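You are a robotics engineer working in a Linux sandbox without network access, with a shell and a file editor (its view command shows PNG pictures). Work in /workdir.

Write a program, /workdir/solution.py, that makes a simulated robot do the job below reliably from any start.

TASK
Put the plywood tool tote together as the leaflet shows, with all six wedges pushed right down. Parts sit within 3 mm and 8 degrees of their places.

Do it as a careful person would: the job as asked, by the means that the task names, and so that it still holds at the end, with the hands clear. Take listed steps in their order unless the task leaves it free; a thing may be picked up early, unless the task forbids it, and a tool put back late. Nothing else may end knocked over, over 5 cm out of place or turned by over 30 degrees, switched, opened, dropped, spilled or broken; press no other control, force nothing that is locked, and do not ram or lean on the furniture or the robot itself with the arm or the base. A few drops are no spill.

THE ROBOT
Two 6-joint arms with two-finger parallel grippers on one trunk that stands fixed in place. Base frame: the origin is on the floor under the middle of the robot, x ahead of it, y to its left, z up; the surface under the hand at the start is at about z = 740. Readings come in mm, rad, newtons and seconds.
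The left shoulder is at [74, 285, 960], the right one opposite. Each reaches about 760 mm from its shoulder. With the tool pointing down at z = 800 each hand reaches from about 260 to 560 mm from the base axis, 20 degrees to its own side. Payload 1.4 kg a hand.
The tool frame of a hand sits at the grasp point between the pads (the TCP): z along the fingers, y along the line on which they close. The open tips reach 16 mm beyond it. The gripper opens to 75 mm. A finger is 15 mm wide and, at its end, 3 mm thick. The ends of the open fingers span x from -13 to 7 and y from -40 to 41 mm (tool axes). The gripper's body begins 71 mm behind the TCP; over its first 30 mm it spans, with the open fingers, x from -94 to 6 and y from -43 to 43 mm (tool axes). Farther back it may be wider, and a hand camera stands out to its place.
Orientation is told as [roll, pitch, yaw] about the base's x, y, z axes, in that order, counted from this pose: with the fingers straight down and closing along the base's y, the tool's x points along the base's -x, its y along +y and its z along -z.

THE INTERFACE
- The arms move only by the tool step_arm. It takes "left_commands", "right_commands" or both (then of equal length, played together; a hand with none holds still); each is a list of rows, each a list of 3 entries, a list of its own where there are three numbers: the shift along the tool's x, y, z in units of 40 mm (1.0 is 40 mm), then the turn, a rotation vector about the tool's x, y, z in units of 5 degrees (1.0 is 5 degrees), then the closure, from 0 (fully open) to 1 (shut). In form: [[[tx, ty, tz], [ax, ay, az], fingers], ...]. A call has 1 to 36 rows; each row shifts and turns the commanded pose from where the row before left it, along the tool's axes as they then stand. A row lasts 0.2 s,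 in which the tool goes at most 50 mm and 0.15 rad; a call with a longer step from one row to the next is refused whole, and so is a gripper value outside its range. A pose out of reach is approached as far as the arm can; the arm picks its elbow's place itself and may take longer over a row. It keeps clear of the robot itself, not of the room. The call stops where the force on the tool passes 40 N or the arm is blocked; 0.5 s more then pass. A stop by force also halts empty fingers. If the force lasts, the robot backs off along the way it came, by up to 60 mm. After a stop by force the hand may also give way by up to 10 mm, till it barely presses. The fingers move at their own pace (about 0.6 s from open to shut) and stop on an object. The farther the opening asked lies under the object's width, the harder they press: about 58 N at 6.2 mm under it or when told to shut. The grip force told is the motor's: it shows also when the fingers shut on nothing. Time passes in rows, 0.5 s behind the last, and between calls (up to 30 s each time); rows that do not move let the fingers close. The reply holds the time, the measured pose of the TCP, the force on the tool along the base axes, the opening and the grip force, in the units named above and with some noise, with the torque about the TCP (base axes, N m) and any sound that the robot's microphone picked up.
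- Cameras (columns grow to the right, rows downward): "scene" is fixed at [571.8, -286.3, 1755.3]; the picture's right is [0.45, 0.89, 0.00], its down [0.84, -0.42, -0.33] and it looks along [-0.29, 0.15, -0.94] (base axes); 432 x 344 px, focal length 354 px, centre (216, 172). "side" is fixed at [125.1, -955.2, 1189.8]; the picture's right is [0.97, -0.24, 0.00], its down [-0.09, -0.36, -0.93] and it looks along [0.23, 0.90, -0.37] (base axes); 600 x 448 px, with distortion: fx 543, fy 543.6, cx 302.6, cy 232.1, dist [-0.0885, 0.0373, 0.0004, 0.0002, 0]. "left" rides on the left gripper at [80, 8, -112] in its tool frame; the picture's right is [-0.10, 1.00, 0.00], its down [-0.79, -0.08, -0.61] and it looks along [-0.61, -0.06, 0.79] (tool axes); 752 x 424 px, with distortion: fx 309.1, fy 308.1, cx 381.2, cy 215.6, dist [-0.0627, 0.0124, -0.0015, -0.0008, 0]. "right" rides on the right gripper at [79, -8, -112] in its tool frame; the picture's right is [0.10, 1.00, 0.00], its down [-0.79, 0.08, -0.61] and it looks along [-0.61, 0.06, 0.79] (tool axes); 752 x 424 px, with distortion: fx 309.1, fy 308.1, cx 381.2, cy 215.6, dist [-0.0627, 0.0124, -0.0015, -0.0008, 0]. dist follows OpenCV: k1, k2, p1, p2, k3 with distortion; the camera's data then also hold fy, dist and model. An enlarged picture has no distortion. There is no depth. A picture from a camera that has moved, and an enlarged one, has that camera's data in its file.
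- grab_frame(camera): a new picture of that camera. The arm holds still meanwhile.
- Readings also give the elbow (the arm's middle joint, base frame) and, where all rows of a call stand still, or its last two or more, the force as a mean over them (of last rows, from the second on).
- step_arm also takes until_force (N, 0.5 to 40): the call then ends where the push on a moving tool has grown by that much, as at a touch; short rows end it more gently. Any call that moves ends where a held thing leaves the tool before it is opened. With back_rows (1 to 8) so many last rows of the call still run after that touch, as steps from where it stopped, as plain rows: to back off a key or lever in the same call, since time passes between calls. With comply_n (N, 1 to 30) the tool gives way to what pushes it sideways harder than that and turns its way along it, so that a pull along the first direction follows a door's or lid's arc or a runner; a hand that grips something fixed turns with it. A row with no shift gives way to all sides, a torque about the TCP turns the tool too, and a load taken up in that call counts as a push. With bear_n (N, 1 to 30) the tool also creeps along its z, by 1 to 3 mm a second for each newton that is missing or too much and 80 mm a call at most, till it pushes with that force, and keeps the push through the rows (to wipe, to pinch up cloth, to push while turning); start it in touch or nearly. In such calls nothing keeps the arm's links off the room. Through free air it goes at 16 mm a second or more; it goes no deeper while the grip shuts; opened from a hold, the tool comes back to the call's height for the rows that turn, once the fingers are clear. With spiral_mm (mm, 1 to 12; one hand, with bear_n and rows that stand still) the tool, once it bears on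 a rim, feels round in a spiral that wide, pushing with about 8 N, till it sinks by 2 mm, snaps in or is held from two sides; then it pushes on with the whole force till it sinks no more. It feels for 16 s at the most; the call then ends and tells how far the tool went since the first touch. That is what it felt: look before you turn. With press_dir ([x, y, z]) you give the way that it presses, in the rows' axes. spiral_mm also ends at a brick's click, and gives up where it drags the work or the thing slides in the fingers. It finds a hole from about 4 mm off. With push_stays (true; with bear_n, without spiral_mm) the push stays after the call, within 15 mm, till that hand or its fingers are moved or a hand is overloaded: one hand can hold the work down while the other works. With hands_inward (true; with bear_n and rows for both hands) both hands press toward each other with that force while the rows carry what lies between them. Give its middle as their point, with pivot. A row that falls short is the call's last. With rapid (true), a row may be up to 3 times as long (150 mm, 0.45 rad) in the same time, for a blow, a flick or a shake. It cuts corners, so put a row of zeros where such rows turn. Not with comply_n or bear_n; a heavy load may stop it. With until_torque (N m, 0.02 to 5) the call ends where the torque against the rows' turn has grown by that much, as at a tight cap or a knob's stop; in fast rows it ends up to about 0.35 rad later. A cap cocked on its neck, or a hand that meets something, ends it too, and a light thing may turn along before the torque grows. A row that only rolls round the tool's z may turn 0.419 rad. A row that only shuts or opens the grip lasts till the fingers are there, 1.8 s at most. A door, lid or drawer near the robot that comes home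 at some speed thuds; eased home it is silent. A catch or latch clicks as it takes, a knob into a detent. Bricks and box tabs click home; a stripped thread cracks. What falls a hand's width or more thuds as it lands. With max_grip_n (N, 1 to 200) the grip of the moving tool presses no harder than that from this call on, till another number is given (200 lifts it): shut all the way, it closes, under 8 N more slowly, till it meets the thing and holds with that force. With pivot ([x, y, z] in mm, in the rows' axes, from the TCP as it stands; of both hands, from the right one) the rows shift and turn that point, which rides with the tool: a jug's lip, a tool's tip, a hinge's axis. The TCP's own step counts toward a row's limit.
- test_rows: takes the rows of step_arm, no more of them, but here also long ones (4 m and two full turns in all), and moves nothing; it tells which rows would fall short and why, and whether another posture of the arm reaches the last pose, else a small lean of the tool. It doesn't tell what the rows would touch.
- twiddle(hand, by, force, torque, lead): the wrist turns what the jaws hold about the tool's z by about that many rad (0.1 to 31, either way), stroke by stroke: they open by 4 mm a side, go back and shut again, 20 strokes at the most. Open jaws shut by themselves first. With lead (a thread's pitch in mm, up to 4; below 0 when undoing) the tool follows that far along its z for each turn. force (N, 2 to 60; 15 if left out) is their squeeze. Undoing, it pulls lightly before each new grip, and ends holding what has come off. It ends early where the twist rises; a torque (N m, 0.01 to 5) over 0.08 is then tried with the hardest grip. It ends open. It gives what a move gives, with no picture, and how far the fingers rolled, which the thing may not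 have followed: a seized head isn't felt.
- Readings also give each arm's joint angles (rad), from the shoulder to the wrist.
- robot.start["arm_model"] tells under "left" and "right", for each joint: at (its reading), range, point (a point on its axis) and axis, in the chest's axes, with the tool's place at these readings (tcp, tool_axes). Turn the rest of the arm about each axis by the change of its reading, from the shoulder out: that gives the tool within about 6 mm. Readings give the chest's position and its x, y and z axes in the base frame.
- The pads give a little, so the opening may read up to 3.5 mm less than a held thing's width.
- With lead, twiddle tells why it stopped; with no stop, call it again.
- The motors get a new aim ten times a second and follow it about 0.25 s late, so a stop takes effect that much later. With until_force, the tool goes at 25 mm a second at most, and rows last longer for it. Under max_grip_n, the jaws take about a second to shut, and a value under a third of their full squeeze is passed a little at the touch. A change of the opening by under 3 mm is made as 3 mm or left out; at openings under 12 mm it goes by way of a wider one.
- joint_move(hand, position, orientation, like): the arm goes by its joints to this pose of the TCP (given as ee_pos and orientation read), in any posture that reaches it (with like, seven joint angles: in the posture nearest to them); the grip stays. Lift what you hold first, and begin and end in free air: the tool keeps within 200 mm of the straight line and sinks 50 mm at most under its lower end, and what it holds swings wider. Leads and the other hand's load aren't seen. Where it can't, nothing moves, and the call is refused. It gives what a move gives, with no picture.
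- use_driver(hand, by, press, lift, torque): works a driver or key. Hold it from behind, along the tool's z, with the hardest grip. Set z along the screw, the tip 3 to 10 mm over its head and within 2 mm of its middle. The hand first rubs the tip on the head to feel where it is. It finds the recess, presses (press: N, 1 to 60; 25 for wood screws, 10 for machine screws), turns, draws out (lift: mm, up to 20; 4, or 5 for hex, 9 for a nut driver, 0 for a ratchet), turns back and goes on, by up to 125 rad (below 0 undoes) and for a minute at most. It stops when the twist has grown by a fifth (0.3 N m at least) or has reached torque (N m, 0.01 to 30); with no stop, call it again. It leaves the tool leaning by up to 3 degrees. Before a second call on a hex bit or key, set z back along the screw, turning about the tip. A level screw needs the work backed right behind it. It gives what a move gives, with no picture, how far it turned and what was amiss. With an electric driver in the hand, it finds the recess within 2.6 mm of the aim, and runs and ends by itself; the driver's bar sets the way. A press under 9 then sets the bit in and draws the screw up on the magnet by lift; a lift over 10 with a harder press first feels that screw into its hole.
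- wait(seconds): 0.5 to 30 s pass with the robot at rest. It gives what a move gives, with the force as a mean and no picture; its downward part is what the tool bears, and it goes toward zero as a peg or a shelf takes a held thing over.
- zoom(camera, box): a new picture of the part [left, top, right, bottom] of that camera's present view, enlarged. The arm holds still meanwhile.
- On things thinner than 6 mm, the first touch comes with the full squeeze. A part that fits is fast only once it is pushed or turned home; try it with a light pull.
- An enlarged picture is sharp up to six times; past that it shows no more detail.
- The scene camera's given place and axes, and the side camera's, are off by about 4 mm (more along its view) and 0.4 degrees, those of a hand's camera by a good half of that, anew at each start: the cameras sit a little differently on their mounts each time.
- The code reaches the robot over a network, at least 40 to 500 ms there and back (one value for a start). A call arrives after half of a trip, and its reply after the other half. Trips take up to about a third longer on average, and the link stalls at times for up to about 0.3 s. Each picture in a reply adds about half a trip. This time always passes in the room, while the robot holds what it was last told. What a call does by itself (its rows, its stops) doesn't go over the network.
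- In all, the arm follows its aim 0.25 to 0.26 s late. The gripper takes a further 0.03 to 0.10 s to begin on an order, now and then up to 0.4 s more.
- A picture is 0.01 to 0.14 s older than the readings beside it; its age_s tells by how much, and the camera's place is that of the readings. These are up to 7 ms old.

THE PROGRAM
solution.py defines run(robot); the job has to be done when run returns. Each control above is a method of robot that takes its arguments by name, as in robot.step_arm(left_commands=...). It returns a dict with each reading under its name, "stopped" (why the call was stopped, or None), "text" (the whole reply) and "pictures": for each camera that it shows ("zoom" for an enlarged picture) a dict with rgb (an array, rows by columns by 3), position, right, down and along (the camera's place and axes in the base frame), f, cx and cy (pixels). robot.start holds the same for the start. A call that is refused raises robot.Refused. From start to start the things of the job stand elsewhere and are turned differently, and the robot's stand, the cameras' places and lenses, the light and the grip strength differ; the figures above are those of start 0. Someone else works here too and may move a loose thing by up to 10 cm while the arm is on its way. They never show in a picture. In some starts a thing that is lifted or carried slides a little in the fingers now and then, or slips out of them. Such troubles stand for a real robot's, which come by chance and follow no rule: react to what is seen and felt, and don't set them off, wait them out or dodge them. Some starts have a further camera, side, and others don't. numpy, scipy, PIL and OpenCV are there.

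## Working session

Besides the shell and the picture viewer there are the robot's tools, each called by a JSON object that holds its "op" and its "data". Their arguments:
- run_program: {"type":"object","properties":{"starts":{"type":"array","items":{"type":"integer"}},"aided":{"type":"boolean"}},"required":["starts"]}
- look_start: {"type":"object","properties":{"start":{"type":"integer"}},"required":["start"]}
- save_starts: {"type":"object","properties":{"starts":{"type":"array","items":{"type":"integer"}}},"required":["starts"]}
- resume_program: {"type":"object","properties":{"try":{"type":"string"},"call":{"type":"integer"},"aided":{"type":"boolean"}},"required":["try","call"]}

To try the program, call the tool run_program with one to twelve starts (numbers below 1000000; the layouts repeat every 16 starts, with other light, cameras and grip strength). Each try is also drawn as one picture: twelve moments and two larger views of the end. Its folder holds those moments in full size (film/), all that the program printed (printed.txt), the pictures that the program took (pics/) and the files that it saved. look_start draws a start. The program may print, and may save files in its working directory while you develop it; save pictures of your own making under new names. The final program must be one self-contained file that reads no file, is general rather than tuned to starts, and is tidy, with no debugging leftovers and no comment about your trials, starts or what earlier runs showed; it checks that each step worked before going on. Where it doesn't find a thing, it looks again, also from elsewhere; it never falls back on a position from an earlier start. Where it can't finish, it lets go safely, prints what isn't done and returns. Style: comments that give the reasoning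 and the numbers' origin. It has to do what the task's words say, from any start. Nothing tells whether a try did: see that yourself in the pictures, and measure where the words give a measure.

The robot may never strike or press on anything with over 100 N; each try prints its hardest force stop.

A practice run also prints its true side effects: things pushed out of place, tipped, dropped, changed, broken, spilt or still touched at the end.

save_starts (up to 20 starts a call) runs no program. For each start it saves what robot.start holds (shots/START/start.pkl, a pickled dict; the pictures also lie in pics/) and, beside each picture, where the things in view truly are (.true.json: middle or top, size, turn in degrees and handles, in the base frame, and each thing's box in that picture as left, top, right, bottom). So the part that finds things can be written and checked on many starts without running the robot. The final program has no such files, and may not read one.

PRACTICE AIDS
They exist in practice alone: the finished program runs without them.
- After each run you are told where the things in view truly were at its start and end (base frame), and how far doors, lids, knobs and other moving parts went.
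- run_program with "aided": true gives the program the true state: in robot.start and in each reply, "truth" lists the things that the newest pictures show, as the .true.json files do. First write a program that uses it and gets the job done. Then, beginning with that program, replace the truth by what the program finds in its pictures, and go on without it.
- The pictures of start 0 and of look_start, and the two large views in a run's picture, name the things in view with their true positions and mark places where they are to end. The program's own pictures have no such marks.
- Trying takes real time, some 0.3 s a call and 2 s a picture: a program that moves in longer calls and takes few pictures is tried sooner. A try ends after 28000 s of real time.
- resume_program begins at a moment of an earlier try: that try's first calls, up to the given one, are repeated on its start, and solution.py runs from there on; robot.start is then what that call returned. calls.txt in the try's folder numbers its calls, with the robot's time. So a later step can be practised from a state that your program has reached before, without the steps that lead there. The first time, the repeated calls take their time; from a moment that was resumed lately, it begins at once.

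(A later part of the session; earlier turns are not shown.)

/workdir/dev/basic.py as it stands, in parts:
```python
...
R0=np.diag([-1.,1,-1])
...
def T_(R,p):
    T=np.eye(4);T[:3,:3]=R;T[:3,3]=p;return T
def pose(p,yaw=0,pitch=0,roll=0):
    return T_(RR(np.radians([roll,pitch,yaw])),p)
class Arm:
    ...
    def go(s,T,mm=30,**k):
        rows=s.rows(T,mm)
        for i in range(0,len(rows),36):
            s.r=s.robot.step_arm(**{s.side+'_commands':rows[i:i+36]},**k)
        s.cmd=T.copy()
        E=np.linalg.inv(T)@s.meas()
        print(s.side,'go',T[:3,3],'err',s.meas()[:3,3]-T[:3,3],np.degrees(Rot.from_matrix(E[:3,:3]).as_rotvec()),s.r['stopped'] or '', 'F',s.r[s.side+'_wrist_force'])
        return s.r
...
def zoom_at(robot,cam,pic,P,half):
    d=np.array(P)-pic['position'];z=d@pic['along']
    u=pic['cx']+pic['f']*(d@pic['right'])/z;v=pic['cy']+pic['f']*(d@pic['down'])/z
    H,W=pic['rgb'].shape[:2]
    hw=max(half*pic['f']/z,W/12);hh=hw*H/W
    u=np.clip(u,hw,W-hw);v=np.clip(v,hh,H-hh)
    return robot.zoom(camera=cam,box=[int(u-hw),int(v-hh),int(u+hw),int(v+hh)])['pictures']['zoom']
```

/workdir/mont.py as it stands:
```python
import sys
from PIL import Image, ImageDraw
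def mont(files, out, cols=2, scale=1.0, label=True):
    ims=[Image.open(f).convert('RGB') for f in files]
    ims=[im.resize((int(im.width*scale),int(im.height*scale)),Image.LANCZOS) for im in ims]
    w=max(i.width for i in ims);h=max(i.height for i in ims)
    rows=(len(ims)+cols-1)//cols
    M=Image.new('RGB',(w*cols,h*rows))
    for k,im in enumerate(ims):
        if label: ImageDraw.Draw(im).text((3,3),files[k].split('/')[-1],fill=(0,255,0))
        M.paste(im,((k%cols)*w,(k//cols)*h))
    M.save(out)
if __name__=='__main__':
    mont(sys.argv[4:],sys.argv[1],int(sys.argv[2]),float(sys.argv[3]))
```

View /workdir/tmp/m1.png

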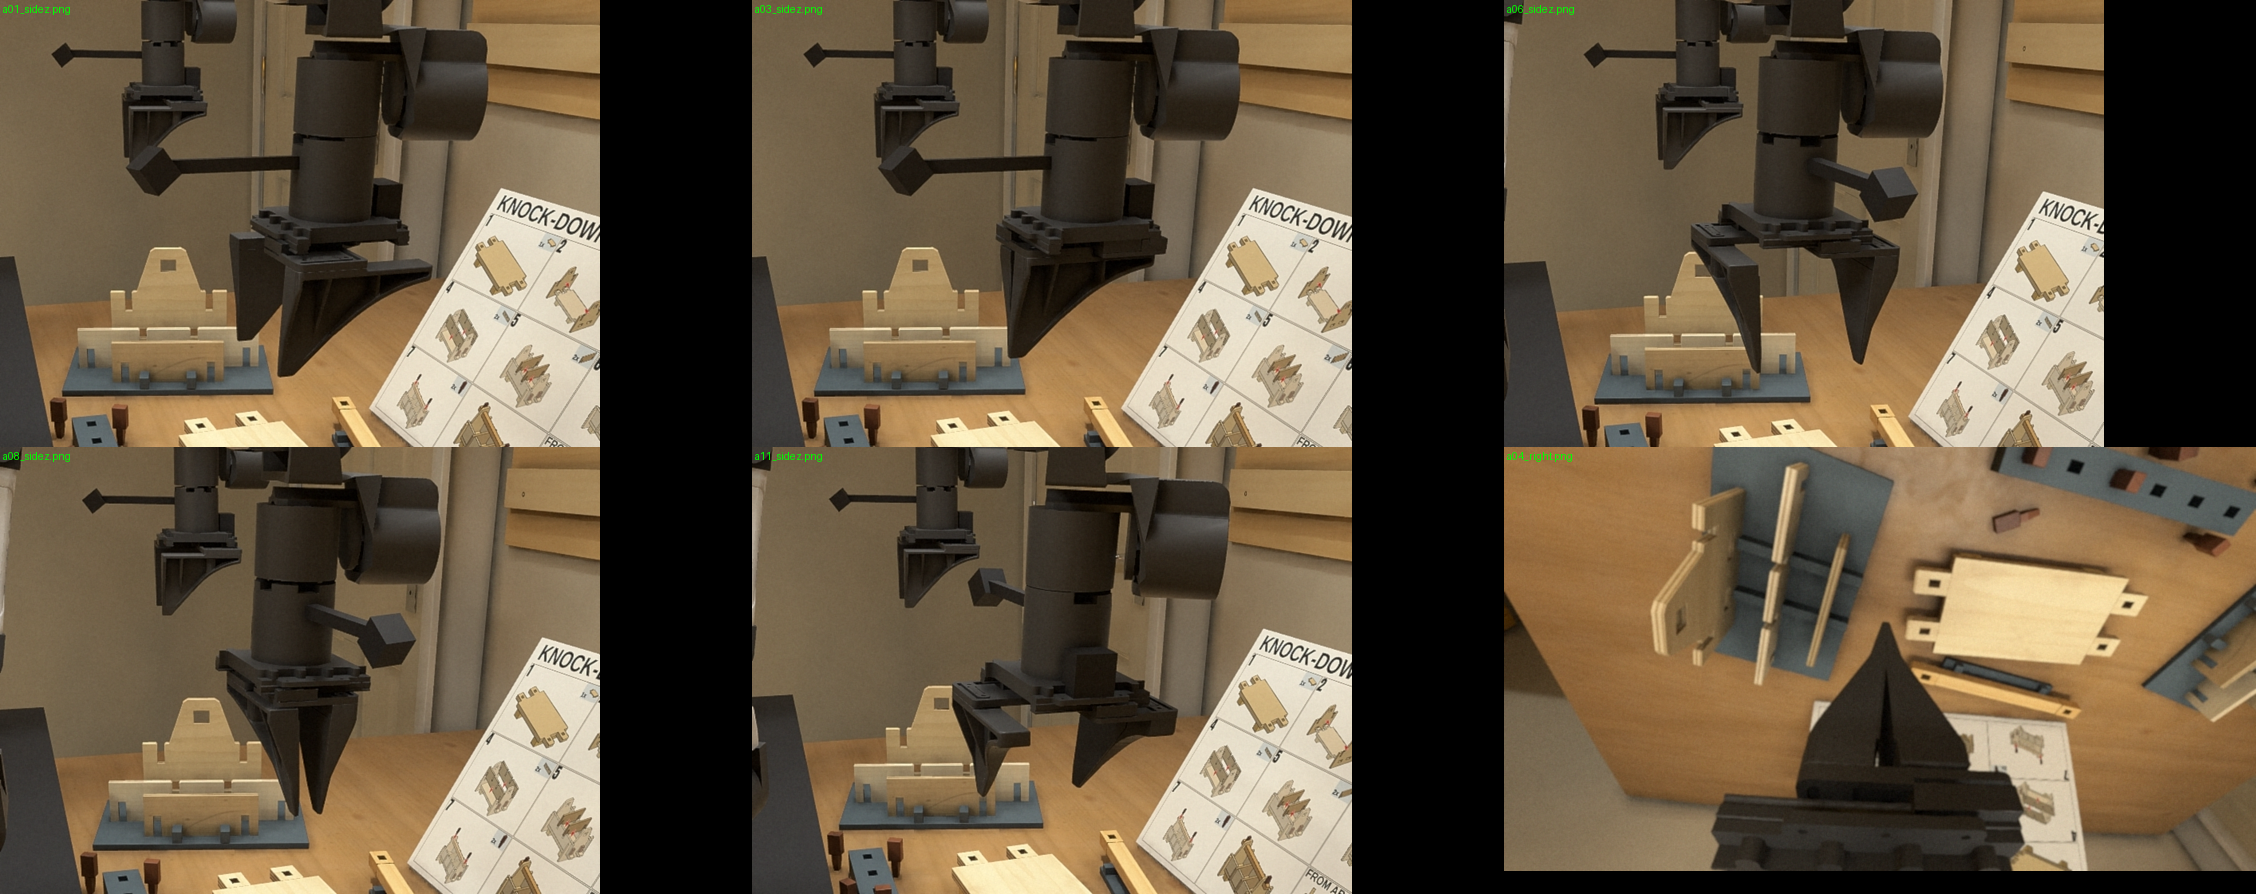

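```bash
cd /workdir && python3 mont.py tmp/m1.png 2 1.1 tmp/a13* tmp/a15* tmp/a17* tmp/a18* tmp/a19* tmp/a20* tmp/a14* tmp/a26*
```

```text
(no output)
```

View /workdir/tmp/m1.png

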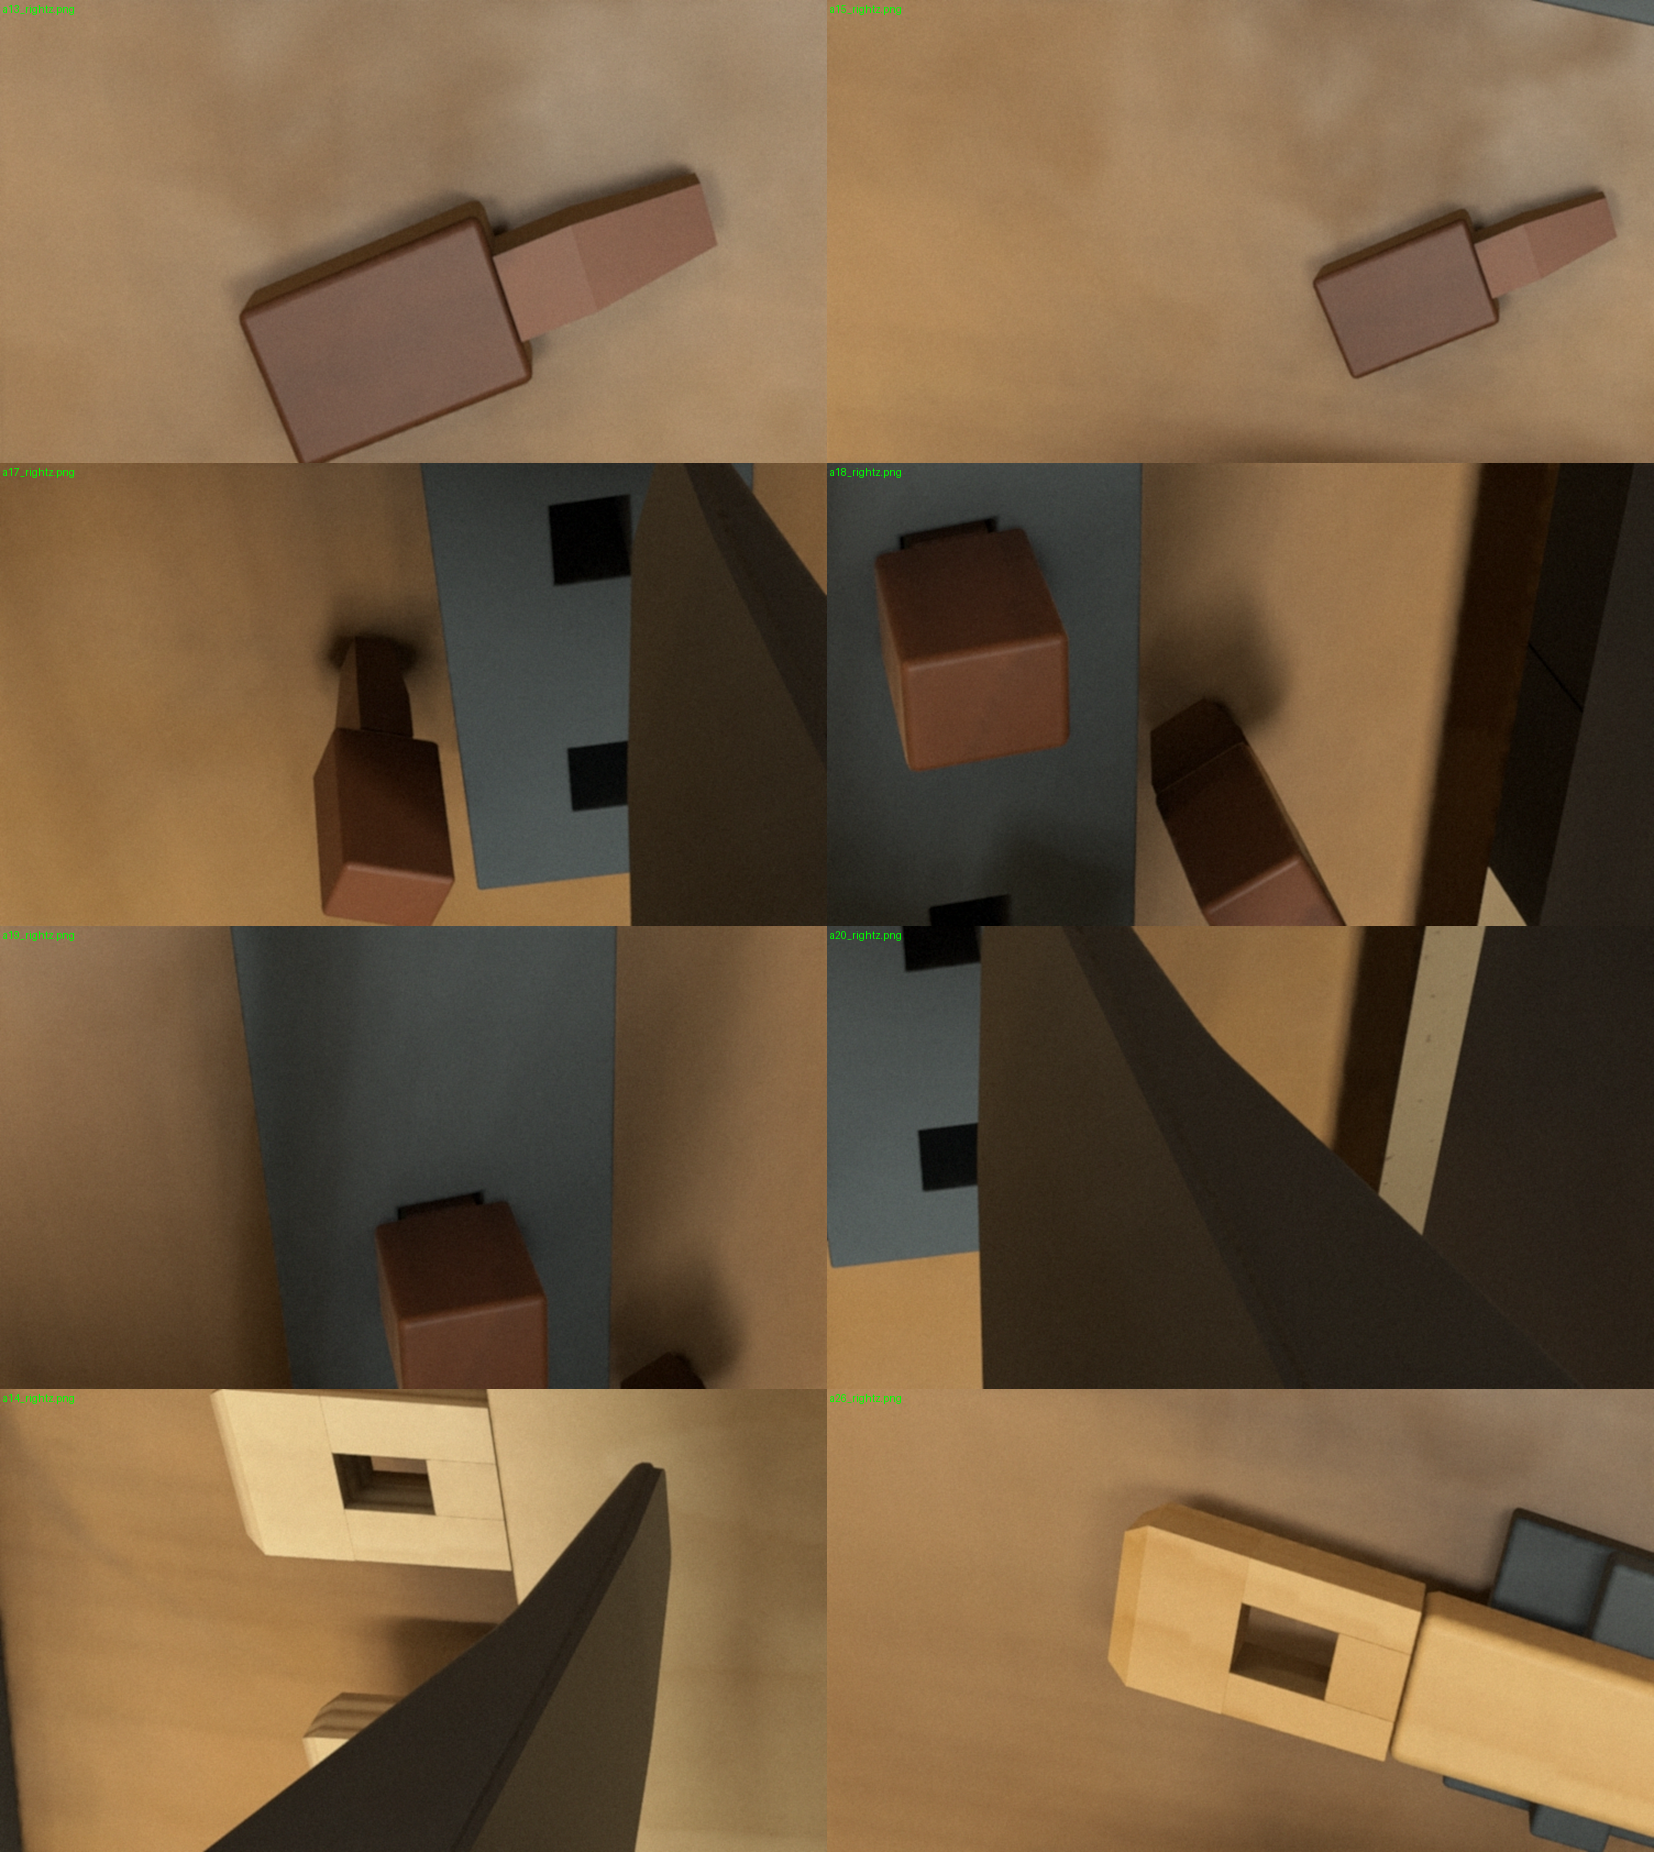

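```bash
cd /workdir && cat > dev/kin.py <<'EOF'
import numpy as np
from scipy.spatial.transform import Rotation as Rot
def rot(axis,a):
    x,y,z=axis;K=np.array([[0,-z,y],[z,0,-x],[-y,x,0]])
    return np.eye(3)+np.sin(a)*K+(1-np.cos(a))*K@K
class Kin:
    def __init__(s,m,chest):
        use=[0,1,3,4,5,6];s.use=use
        s.q0=np.array(m['at'])[use];s.lim=np.array(m['range'])[use]
        s.pt=np.array(m['point'])[use]+chest;ax=np.array(m['axis'])[use];s.ax=ax/np.linalg.norm(ax,axis=1)[:,None]
        s.T0=np.eye(4);U,_,V=np.linalg.svd(np.array(m['tool_axes']).T);s.T0[:3,:3]=U@V;s.T0[:3,3]=np.array(m['tcp'])+chest
    def fk(s,q,jac=False):
        R=np.eye(3);t=np.zeros(3);P=[];A=[]
        for i in range(6):
            P.append(R@s.pt[i]+t);A.append(R@s.ax[i])
            Ri=rot(s.ax[i],q[i]-s.q0[i]);t=t+R@(s.pt[i]-Ri@s.pt[i]);R=R@Ri
        T=np.eye(4);T[:3,:3]=R@s.T0[:3,:3];T[:3,3]=R@s.T0[:3,3]+t
        if not jac: return T
        A=np.array(A);P=np.array(P)
        return T,np.vstack([np.cross(A,T[:3,3]-P).T,A.T]),P
    def ik(s,T,q):
        q=q.copy()
        for i in range(60):
            F,J,_=s.fk(q,True)
            e=np.r_[T[:3,3]-F[:3,3],200*Rot.from_matrix(T[:3,:3]@F[:3,:3].T).as_rotvec()]
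            if np.linalg.norm(e)<.05:break
            J[3:]*=200
            dq=np.linalg.solve(J.T@J+100*np.eye(6),J.T@e);dq*=min(1,.4/np.abs(dq).max())
            q=np.clip(q+dq,s.lim[:,0],s.lim[:,1])
        return q,np.linalg.norm(e)
EOF
python3 - <<'EOF'
import sys; sys.path.insert(0,'dev')
from kin import *; from basic import *
import pickle
st=pickle.load(open('shots/0/start.pkl','rb'))
log=pickle.load(open('runs/004_start0/log.pkl','rb'))
K={s:Kin(st['arm_model'][s],np.array(st['chest position'])) for s in('left','right')}
for c,p,r,l in log:
    if c=='right':
        q=np.array(r['right_joint angles'])[K['right'].use];F=K['right'].fk(q)
        print(np.degrees(q),F[:3,3]-r['right_ee_pos'],np.degrees(Rot.from_matrix(F[:3,:3]@RR(r['right_orientation']).T).as_rotvec()))
for sd in K:
  k=K[sd]
  for q in ([0,0,np.pi/2,0,np.pi/2,0],[0,0,0,0,np.pi/2,0]):
    T,J,P=k.fk(np.array(q),True);print(sd,q);print(np.round(T,3));print(np.c_[P,J[3:].T])
k=K['right']
print('min pitch needed (negative = fingers lean outward) for radius from shoulder axis, z')
for z in (750,790,850,900,950,1000):
    row=[]
    for r in range(150,760,50):
        ok=[]
        for pit in range(-90,60,5):
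            q,e=k.ik(pose([60+r,-300,z],0,pit),k.q0)
            if e<.5: ok.append(pit)
        row.append(f'{r}:{min(ok)}..{max(ok)}' if ok else f'{r}:-')
    print(z,' '.join(row))
EOF
```

```text
[-10.03   6.02  99.12  74.43  90.7  -10.71] [-0.03 -0.16  0.17] [ 0.03 -0.01 -0.06]
[ -2.52  -3.61 109.21  74.6   90.18 -92.19] [-0.06  0.   -0.17] [-0.01 -0.03 -0.06]
[ 18.39  16.67 117.63  44.98  89.73  18.62] [-0.31 -0.39 -0.02] [-0.03 -0.03 -0.06]
[ 42.63   3.78 128.4   39.3   85.77 -26.13] [0.26 0.3  0.4 ] [ 0.1  -0.03  0.09]
[18.79 31.91 86.12 61.48 89.5  17.99] [ 0.13  0.05 -0.18] [ 0.06 -0.03 -0.  ]
[ 8.31 54.77 50.99 73.51 89.73  8.48] [0.27 0.   0.1 ] [-0.03 -0.05 -0.  ]
left [0, 0, 1.5707963267948966, 0, 1.5707963267948966, 0]
[[   0.     -0.      1.    565.35]
 [   0.      1.      0.    299.94]
 [  -1.      0.      0.   1240.11]
 [   0.      0.      0.      1.  ]]
[[  60.    300.    919.2     0.      0.     -1.  ]
 [  80.03  299.98  960.1    -0.      1.      0.  ]
 [  79.97  300.   1224.09   -0.      1.     -0.  ]
 [ 325.02  300.04 1284.06   -0.      1.      0.  ]
 [ 398.98  300.01 1323.59   -0.     -0.      1.  ]
 [ 434.32  299.98 1284.05   -1.     -0.     -0.  ]]
left [0, 0, 0, 0, 1.5707963267948966, 0]
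[[   1.     -0.     -0.     63.95]
 [   0.      1.      0.    299.94]
 [   0.     -0.      1.   1709.46]
 [   0.      0.      0.      1.  ]]
[[  60.    300.    919.2     0.      0.     -1.  ]
 [  80.03  299.98  960.1    -0.      1.      0.  ]
 [  79.97  300.   1224.09   -0.      1.     -0.  ]
 [  20.    300.04 1469.13   -0.      1.      0.  ]
 [ -19.53  300.01 1543.09   -1.     -0.     -0.  ]
 [  20.    299.98 1578.43    0.     -0.     -1.  ]]
right [0, 0, 1.5707963267948966, 0, 1.5707963267948966, 0]
[[   0.      0.      1.    565.26]
 [   0.      1.     -0.   -300.02]
 [  -1.      0.      0.   1240.09]
 [   0.      0.      0.      1.  ]]
[[  60.   -300.    919.2     0.      0.      1.  ]
 [  80.01 -300.01  960.1     0.      1.      0.  ]
 [  79.95 -299.96 1224.06    0.      1.      0.  ]
 [ 324.96 -300.01 1284.09    0.      1.     -0.  ]
 [ 398.95 -300.   1323.67    0.     -0.     -1.  ]
 [ 434.27 -299.97 1284.07    1.     -0.      0.  ]]
right [0, 0, 0, 0, 1.5707963267948966, 0]
[[   1.      0.     -0.     63.92]
 [  -0.      1.     -0.   -300.01]
 [   0.      0.      1.   1709.37]
 [   0.      0.      0.      1.  ]]
[[  60.   -300.    919.2     0.      0.      1.  ]
 [  80.01 -300.01  960.1     0.      1.      0.  ]
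 [  79.95 -299.96 1224.06    0.      1.      0.  ]
 [  19.92 -300.   1469.07    0.      1.     -0.  ]
 [ -19.66 -299.99 1543.06    1.     -0.      0.  ]
 [  19.94 -299.96 1578.37   -0.     -0.      1.  ]]
min pitch needed (negative = fingers lean outward) for radius from shoulder axis, z
750 150:-20..55 200:-30..55 250:-45..50 300:-55..40 350:-60..30 400:-65..20 450:-70..10 500:-75..-5 550:-85..-15 600:-90..-30 650:-90..-40 700:-90..-55 750:-85..-80
790 150:-25..55 200:-35..55 250:-45..45 300:-60..35 350:-65..25 400:-70..15 450:-75..5 500:-80..-5 550:-85..-15 600:-90..-30 650:-90..-40 700:-90..-55 750:-90..-75
850 150:-45..55 200:-45..50 250:-55..40 300:-65..30 350:-75..20 400:-75..10 450:-80..5 500:-85..-10 550:-90..-20 600:-90..-30 650:-90..-45 700:-90..-55 750:-90..-75
900 150:-50..50 200:-60..40 250:-65..30 300:-70..25 350:-80..15 400:-85..5 450:-85..0 500:-90..-10 550:-90..-25 600:-90..-35 650:-90..-45 700:-90..-60 750:-90..-75
950 150:-55..30 200:-70..25 250:-75..20 300:-80..15 350:-90..5 400:-90..0 450:-90..-10 500:-90..-15 550:-90..-30 600:-90..-40 650:-90..-50 700:-90..-60 750:-90..-80
1000 150:-65..10 200:-75..10 250:-85..5 300:-90..5 350:-90..0 400:-90..-10 450:-90..-15 500:-90..-25 550:-90..-35 600:-90..-45 650:-90..-55 700:-90..-65 750:-90..-80
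```

```bash
cd /workdir && cat > solution.py <<'EOF'
import sys; sys.path.insert(0,'/workdir/dev')
from basic import *
def run(robot):
    R=Arm(robot,'right');L=Arm(robot,'left')
    log=[]
    def snap(cam,pts=()):
        p=robot.grab_frame(camera=cam)['pictures'][cam]; log.append((cam,p,R.r,L.r))
        for P,h in pts:
            z=zoom_at(robot,cam,p,P,h); log.append((cam+'z',z,R.r,L.r))
    L.go(pose([230,480,1000],30))
    R.go(pose([230,-480,1030],-30))
    snap('side',[([379,-508,824],120),([330,-500,800],50),([379,-508,870],50),([350,205,800],140),([300,205,780],50),([225,0,765],50),([240,-220,765],50),([380,-280,760],60),([480,-260,760],50)])
    snap('scene',[([372,-170,776],190),([387,-454,776],190),([350,205,776],190),([220,-120,754],190),([495,-148,767],170)])
    # low views of the wedges and floor end
    R.go(pose([300,-300,950],60))
    R.go(pose([262,-45,880],90,0)@T_(Rot.from_euler('y',0).as_matrix(),[0,0,0]))
    R.go(T_(Rot.from_euler('z',90,degrees=True).as_matrix()@Rot.from_euler('y',-35,degrees=True).as_matrix()@R0,[290,-20,840]))
    snap('right',[([252,-7,763],50),([187,28,763],50),([350,205,800],170),([338,151,776],90)])
    L.go(pose([330,200,1000],-60))
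    R.go(pose([300,-300,950],60))
    L.go(T_(Rot.from_euler('z',-90,degrees=True).as_matrix()@Rot.from_euler('y',-40,degrees=True).as_matrix()@R0,[330,-30,900]))
    L.go(T_(Rot.from_euler('z',-90,degrees=True).as_matrix()@Rot.from_euler('y',-40,degrees=True).as_matrix()@R0,[330,-30,825]))
    snap('left',[([252,-7,763],50),([187,28,763],50),([362,-60,760],90),([510,-30,760],60)])
    L.go(pose([330,100,950],-60))
    L.go(pose([420,200,950],0))
    snap('left',[([350,205,776],170)])
    pickle.dump(log,open('log.pkl','wb'))
EOF
cat > unlog.py <<'EOF'
import pickle,sys,glob,os
from PIL import Image
log=pickle.load(open(sys.argv[1]+'/log.pkl','rb'))
for f in glob.glob(f'tmp/{sys.argv[2]}[0-9][0-9]_*'): os.remove(f)
for i,(c,p,r,l) in enumerate(log):
    Image.fromarray(p['rgb']).save(f'tmp/{sys.argv[2]}{i:02d}_{c}.png'); print(i,c,p['f'],end='; ')
EOF
```

```text
(no output)
```

{"op": "run_program", "data": {"starts": [0], "aided": true}}

```text
start 0: the program ran to its end; ended at 37 s after 39 calls; force stops 0; side effects: none; picture: runs/005_start0/film.png
truly, at the start (base frame, mm): tote floor middle [372.0, -170.0, 758.0], turned -85.0 degrees; handle bar middle [495.0, -148.0, 767.0], turned -97.0 degrees; tote end middle [362.0, 258.0, 824.0], turned -12.0 degrees; tote side middle [350.0, 205.0, 776.0], turned -12.0 degrees; tote divider middle [338.0, 151.0, 776.0], turned -12.0 degrees; tote end middle [379.0, -508.0, 824.0], turned -9.0 degrees; tote side middle [387.0, -454.0, 776.0], turned -9.0 degrees; tote divider middle [396.0, -399.0, 776.0], turned -9.0 degrees; wedge middle [187.0, 28.0, 763.0], turned -118.0 degrees; wedge middle [252.0, -7.0, 763.0], turned -114.0 degrees; wedge middle [188.0, -106.0, 763.0], turned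 28.0 degrees; wedge middle [220.0, -143.0, 770.0], turned -90.0 degrees; wedge middle [276.0, -216.0, 746.0], turned -10.0 degrees; wedge middle [220.0, -235.0, 770.0], turned -90.0 degrees; right panel holder middle [387.0, -454.0, 752.0], turned -99.0 degrees; wedge block middle [220.0, -120.0, 754.0], turned -90.0 degrees
truly, at the end (base frame, mm): tote floor middle [372.0, -170.0, 758.0], turned -85.0 degrees; handle bar middle [495.0, -148.0, 767.0], turned -97.0 degrees; tote end middle [362.0, 258.0, 824.0], turned -12.0 degrees; tote side middle [350.0, 205.0, 776.0], turned -12.0 degrees; tote divider middle [338.0, 151.0, 776.0], turned -12.0 degrees; tote end middle [379.0, -508.0, 824.0], turned -9.0 degrees; tote side middle [387.0, -454.0, 776.0], turned -9.0 degrees; tote divider middle [396.0, -399.0, 776.0], turned -9.0 degrees; wedge middle [187.0, 28.0, 763.0], turned -118.0 degrees; wedge middle [252.0, -7.0, 763.0], turned -114.0 degrees; wedge middle [188.0, -106.0, 763.0], turned 28.0 degrees; wedge middle [220.0, -143.0, 770.0], turned -90.0 degrees; wedge middle [276.0, -216.0, 746.0], turned -10.0 degrees; wedge middle [220.0, -235.0, 770.0], turned -90.0 degrees; left panel holder middle [350.0, 205.0, 752.0], turned -102.0 degrees; right panel holder middle [387.0, -454.0, 752.0], turned -99.0 degrees
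left go [ 230.  480. 1000.] err [-0.9 -2.5 -0.4] [-0.29 -0.11  0.09]  F [-1.0, -0.3, -1.7]
right go [ 230. -480. 1030.] err [-0.5  0.7 -0.9] [ 0.4  -0.4  -0.09]  F [-0.2, 0.1, -0.2]
right go [ 300. -300.  950.] err [-0.2  0.2  3.1] [ 0.23 -0.4   0.81]  F [-0.8, 0.6, 0.5]
right go [262. -45. 880.] err [-2.  -3.9 -0.1] [-0.29 -0.11 -0.01]  F [-0.9, -1.6, 0.7]
right go [290. -20. 840.] err [-0.4 -0.1 -2.3] [-0.12  1.08  0.42]  F [0.8, 1.2, -0.1]
left go [ 330.  200. 1000.] err [-1.8  1.7 -0.3] [-0.12 -0.4  -0.93]  F [-1.6, 2.4, -0.4]
right go [ 300. -300.  950.] err [-2.4  2.5 -2.6] [-0.4  -0.    0.13]  F [-1.8, 0.2, -1.3]
left go [330. -30. 900.] err [4.8 1.5 5.8] [-1.19  0.01 -0.25]  F [-1.1, 1.1, 0.6]
left go [330. -30. 825.] err [ 4.6 -0.7  6.3] [-0.98 -0.11 -0.08]  F [0.8, 0.1, 0.7]
left go [330. 100. 950.] err [-2.2 -0.8  0.1] [ 0.12 -0.63  0.68]  F [-1.6, 1.7, -1.0]
left go [420. 200. 950.] err [-0.9 -0.5  1.2] [ 0.   -0.63  0.57]  F [-2.5, 0.9, -1.0]
```

```bash
cd /workdir && python3 unlog.py runs/005_start0 b; python3 mont.py tmp/m1.png 3 1.1 tmp/b0[1-9]*
```

```text
0 side 543.0; 1 sidez 1430.6; 2 sidez 3132.8; 3 sidez 3161.1; 4 sidez 2657.7; 5 sidez 3222.8; 6 sidez 3222.8; 7 sidez 3208.1; 8 sidez 3234.7; 9 sidez 3193.5; 10 scene 354.3; 11 scenez 1133.7; 12 scenez 1078.5; 13 scenez 1205.1; 14 scenez 1218.7; 15 scenez 1231.0; 16 right 309.1; 17 rightz 1227.4; 18 rightz 1501.1; 19 rightz 760.0; 20 rightz 1290.3; 21 left 309.1; 22 leftz 884.7; 23 leftz 685.4; 24 leftz 696.6; 25 leftz 796.4; 26 left 309.1; 27 leftz 480.9; 
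```

View /workdir/tmp/m1.png

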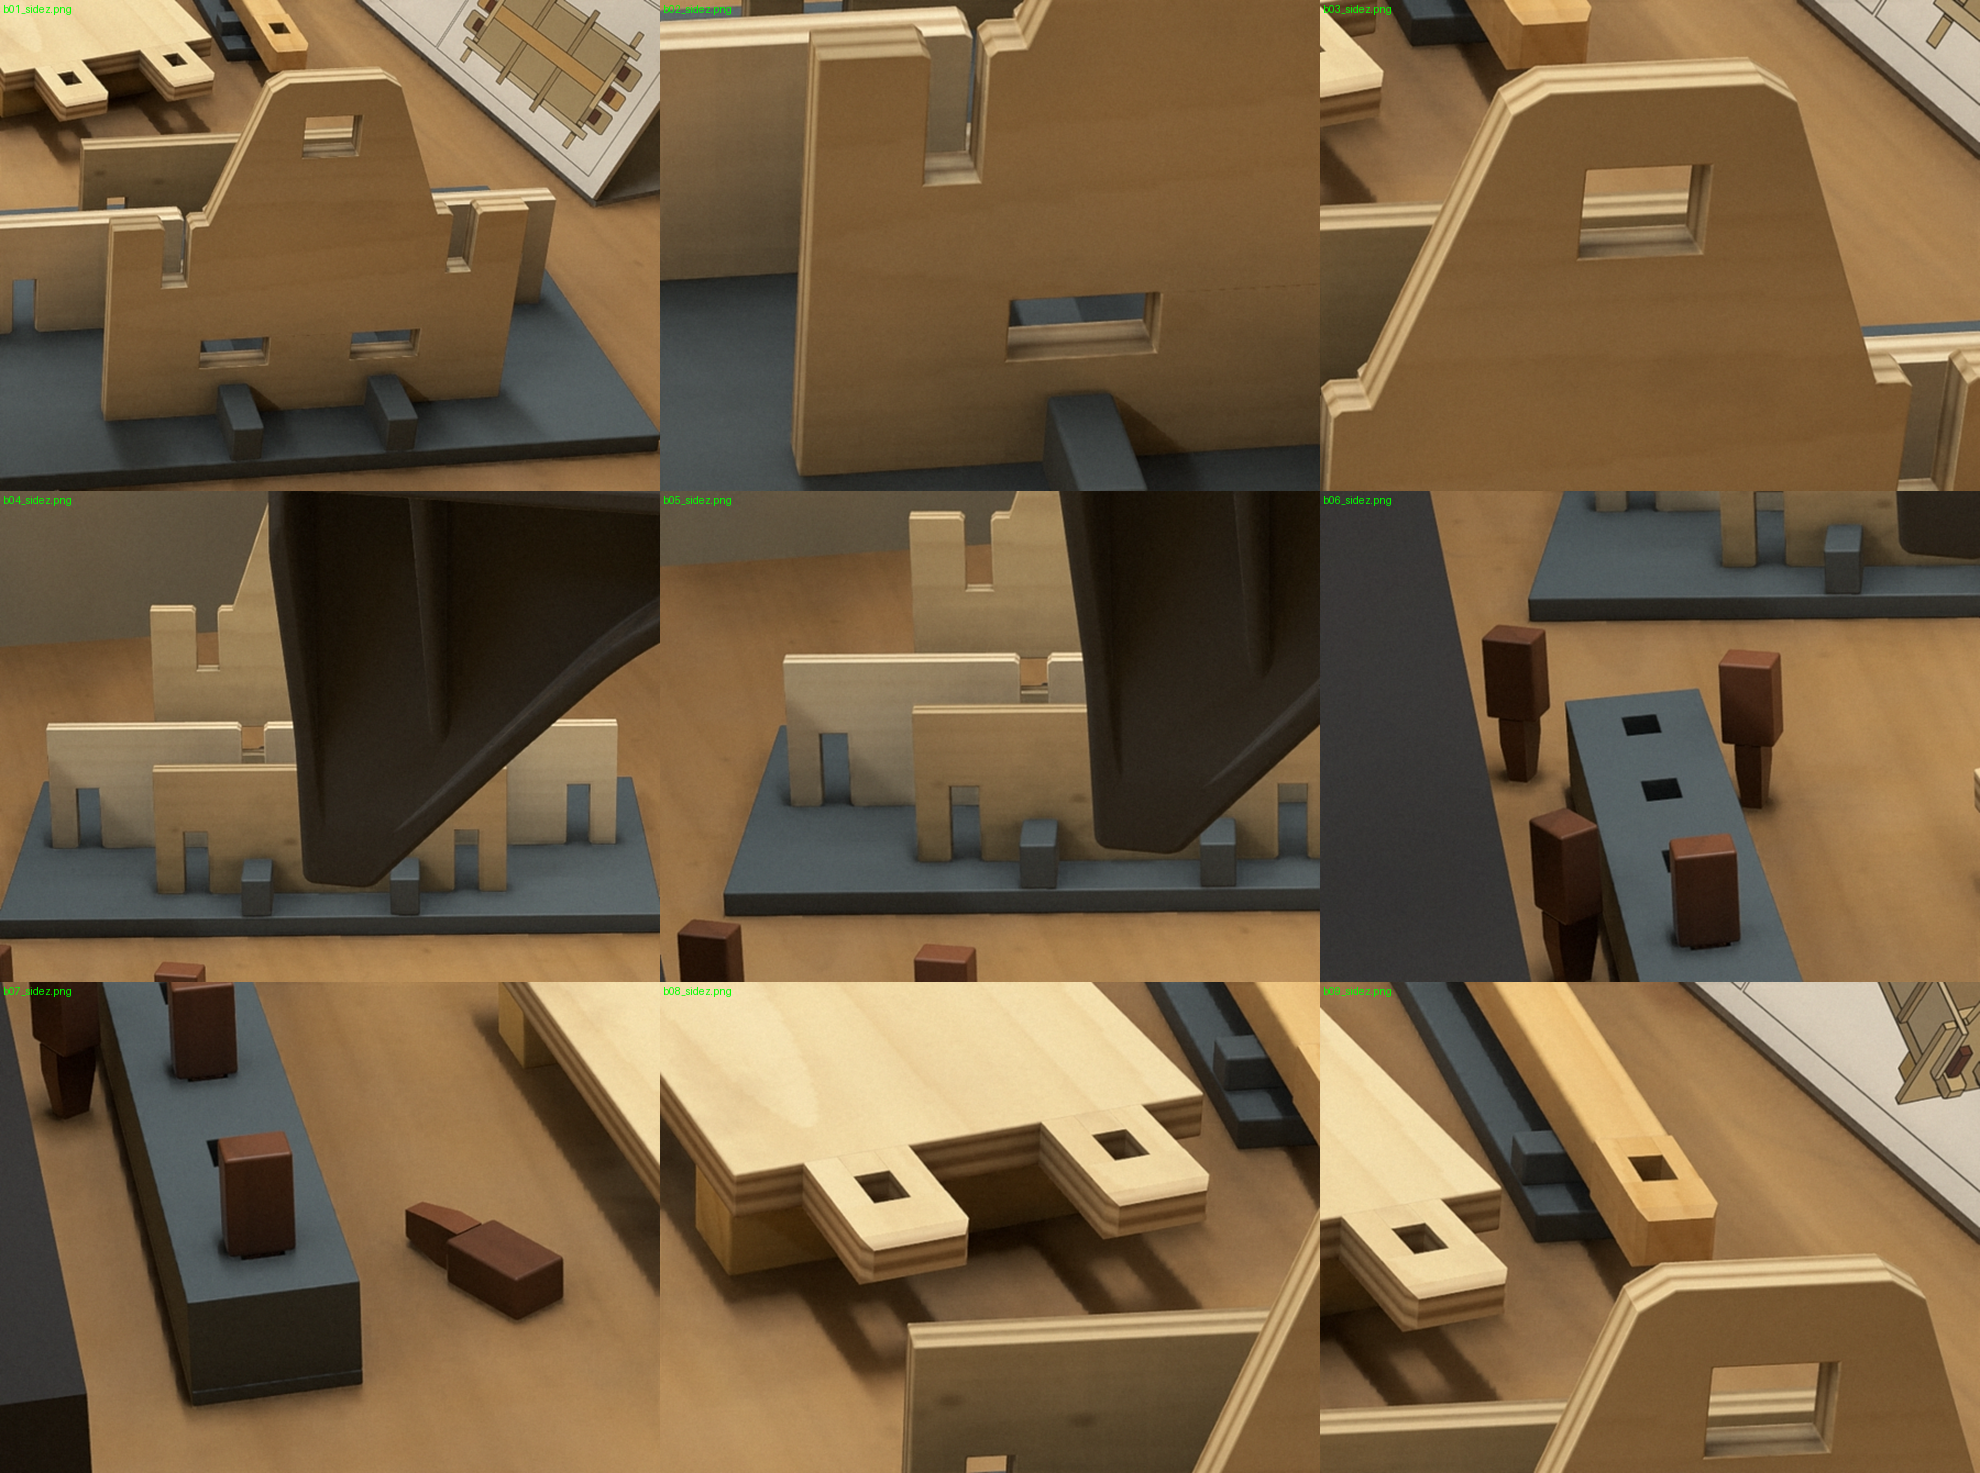

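```bash
cd /workdir && python3 mont.py tmp/m1.png 2 1.0 tmp/b17* tmp/b18* tmp/b19* tmp/b20* tmp/b22* tmp/b24* tmp/b25* tmp/b27*; python3 mont.py tmp/m2.png 3 1.4 tmp/b1[1-5]*
```

```text
(no output)
```

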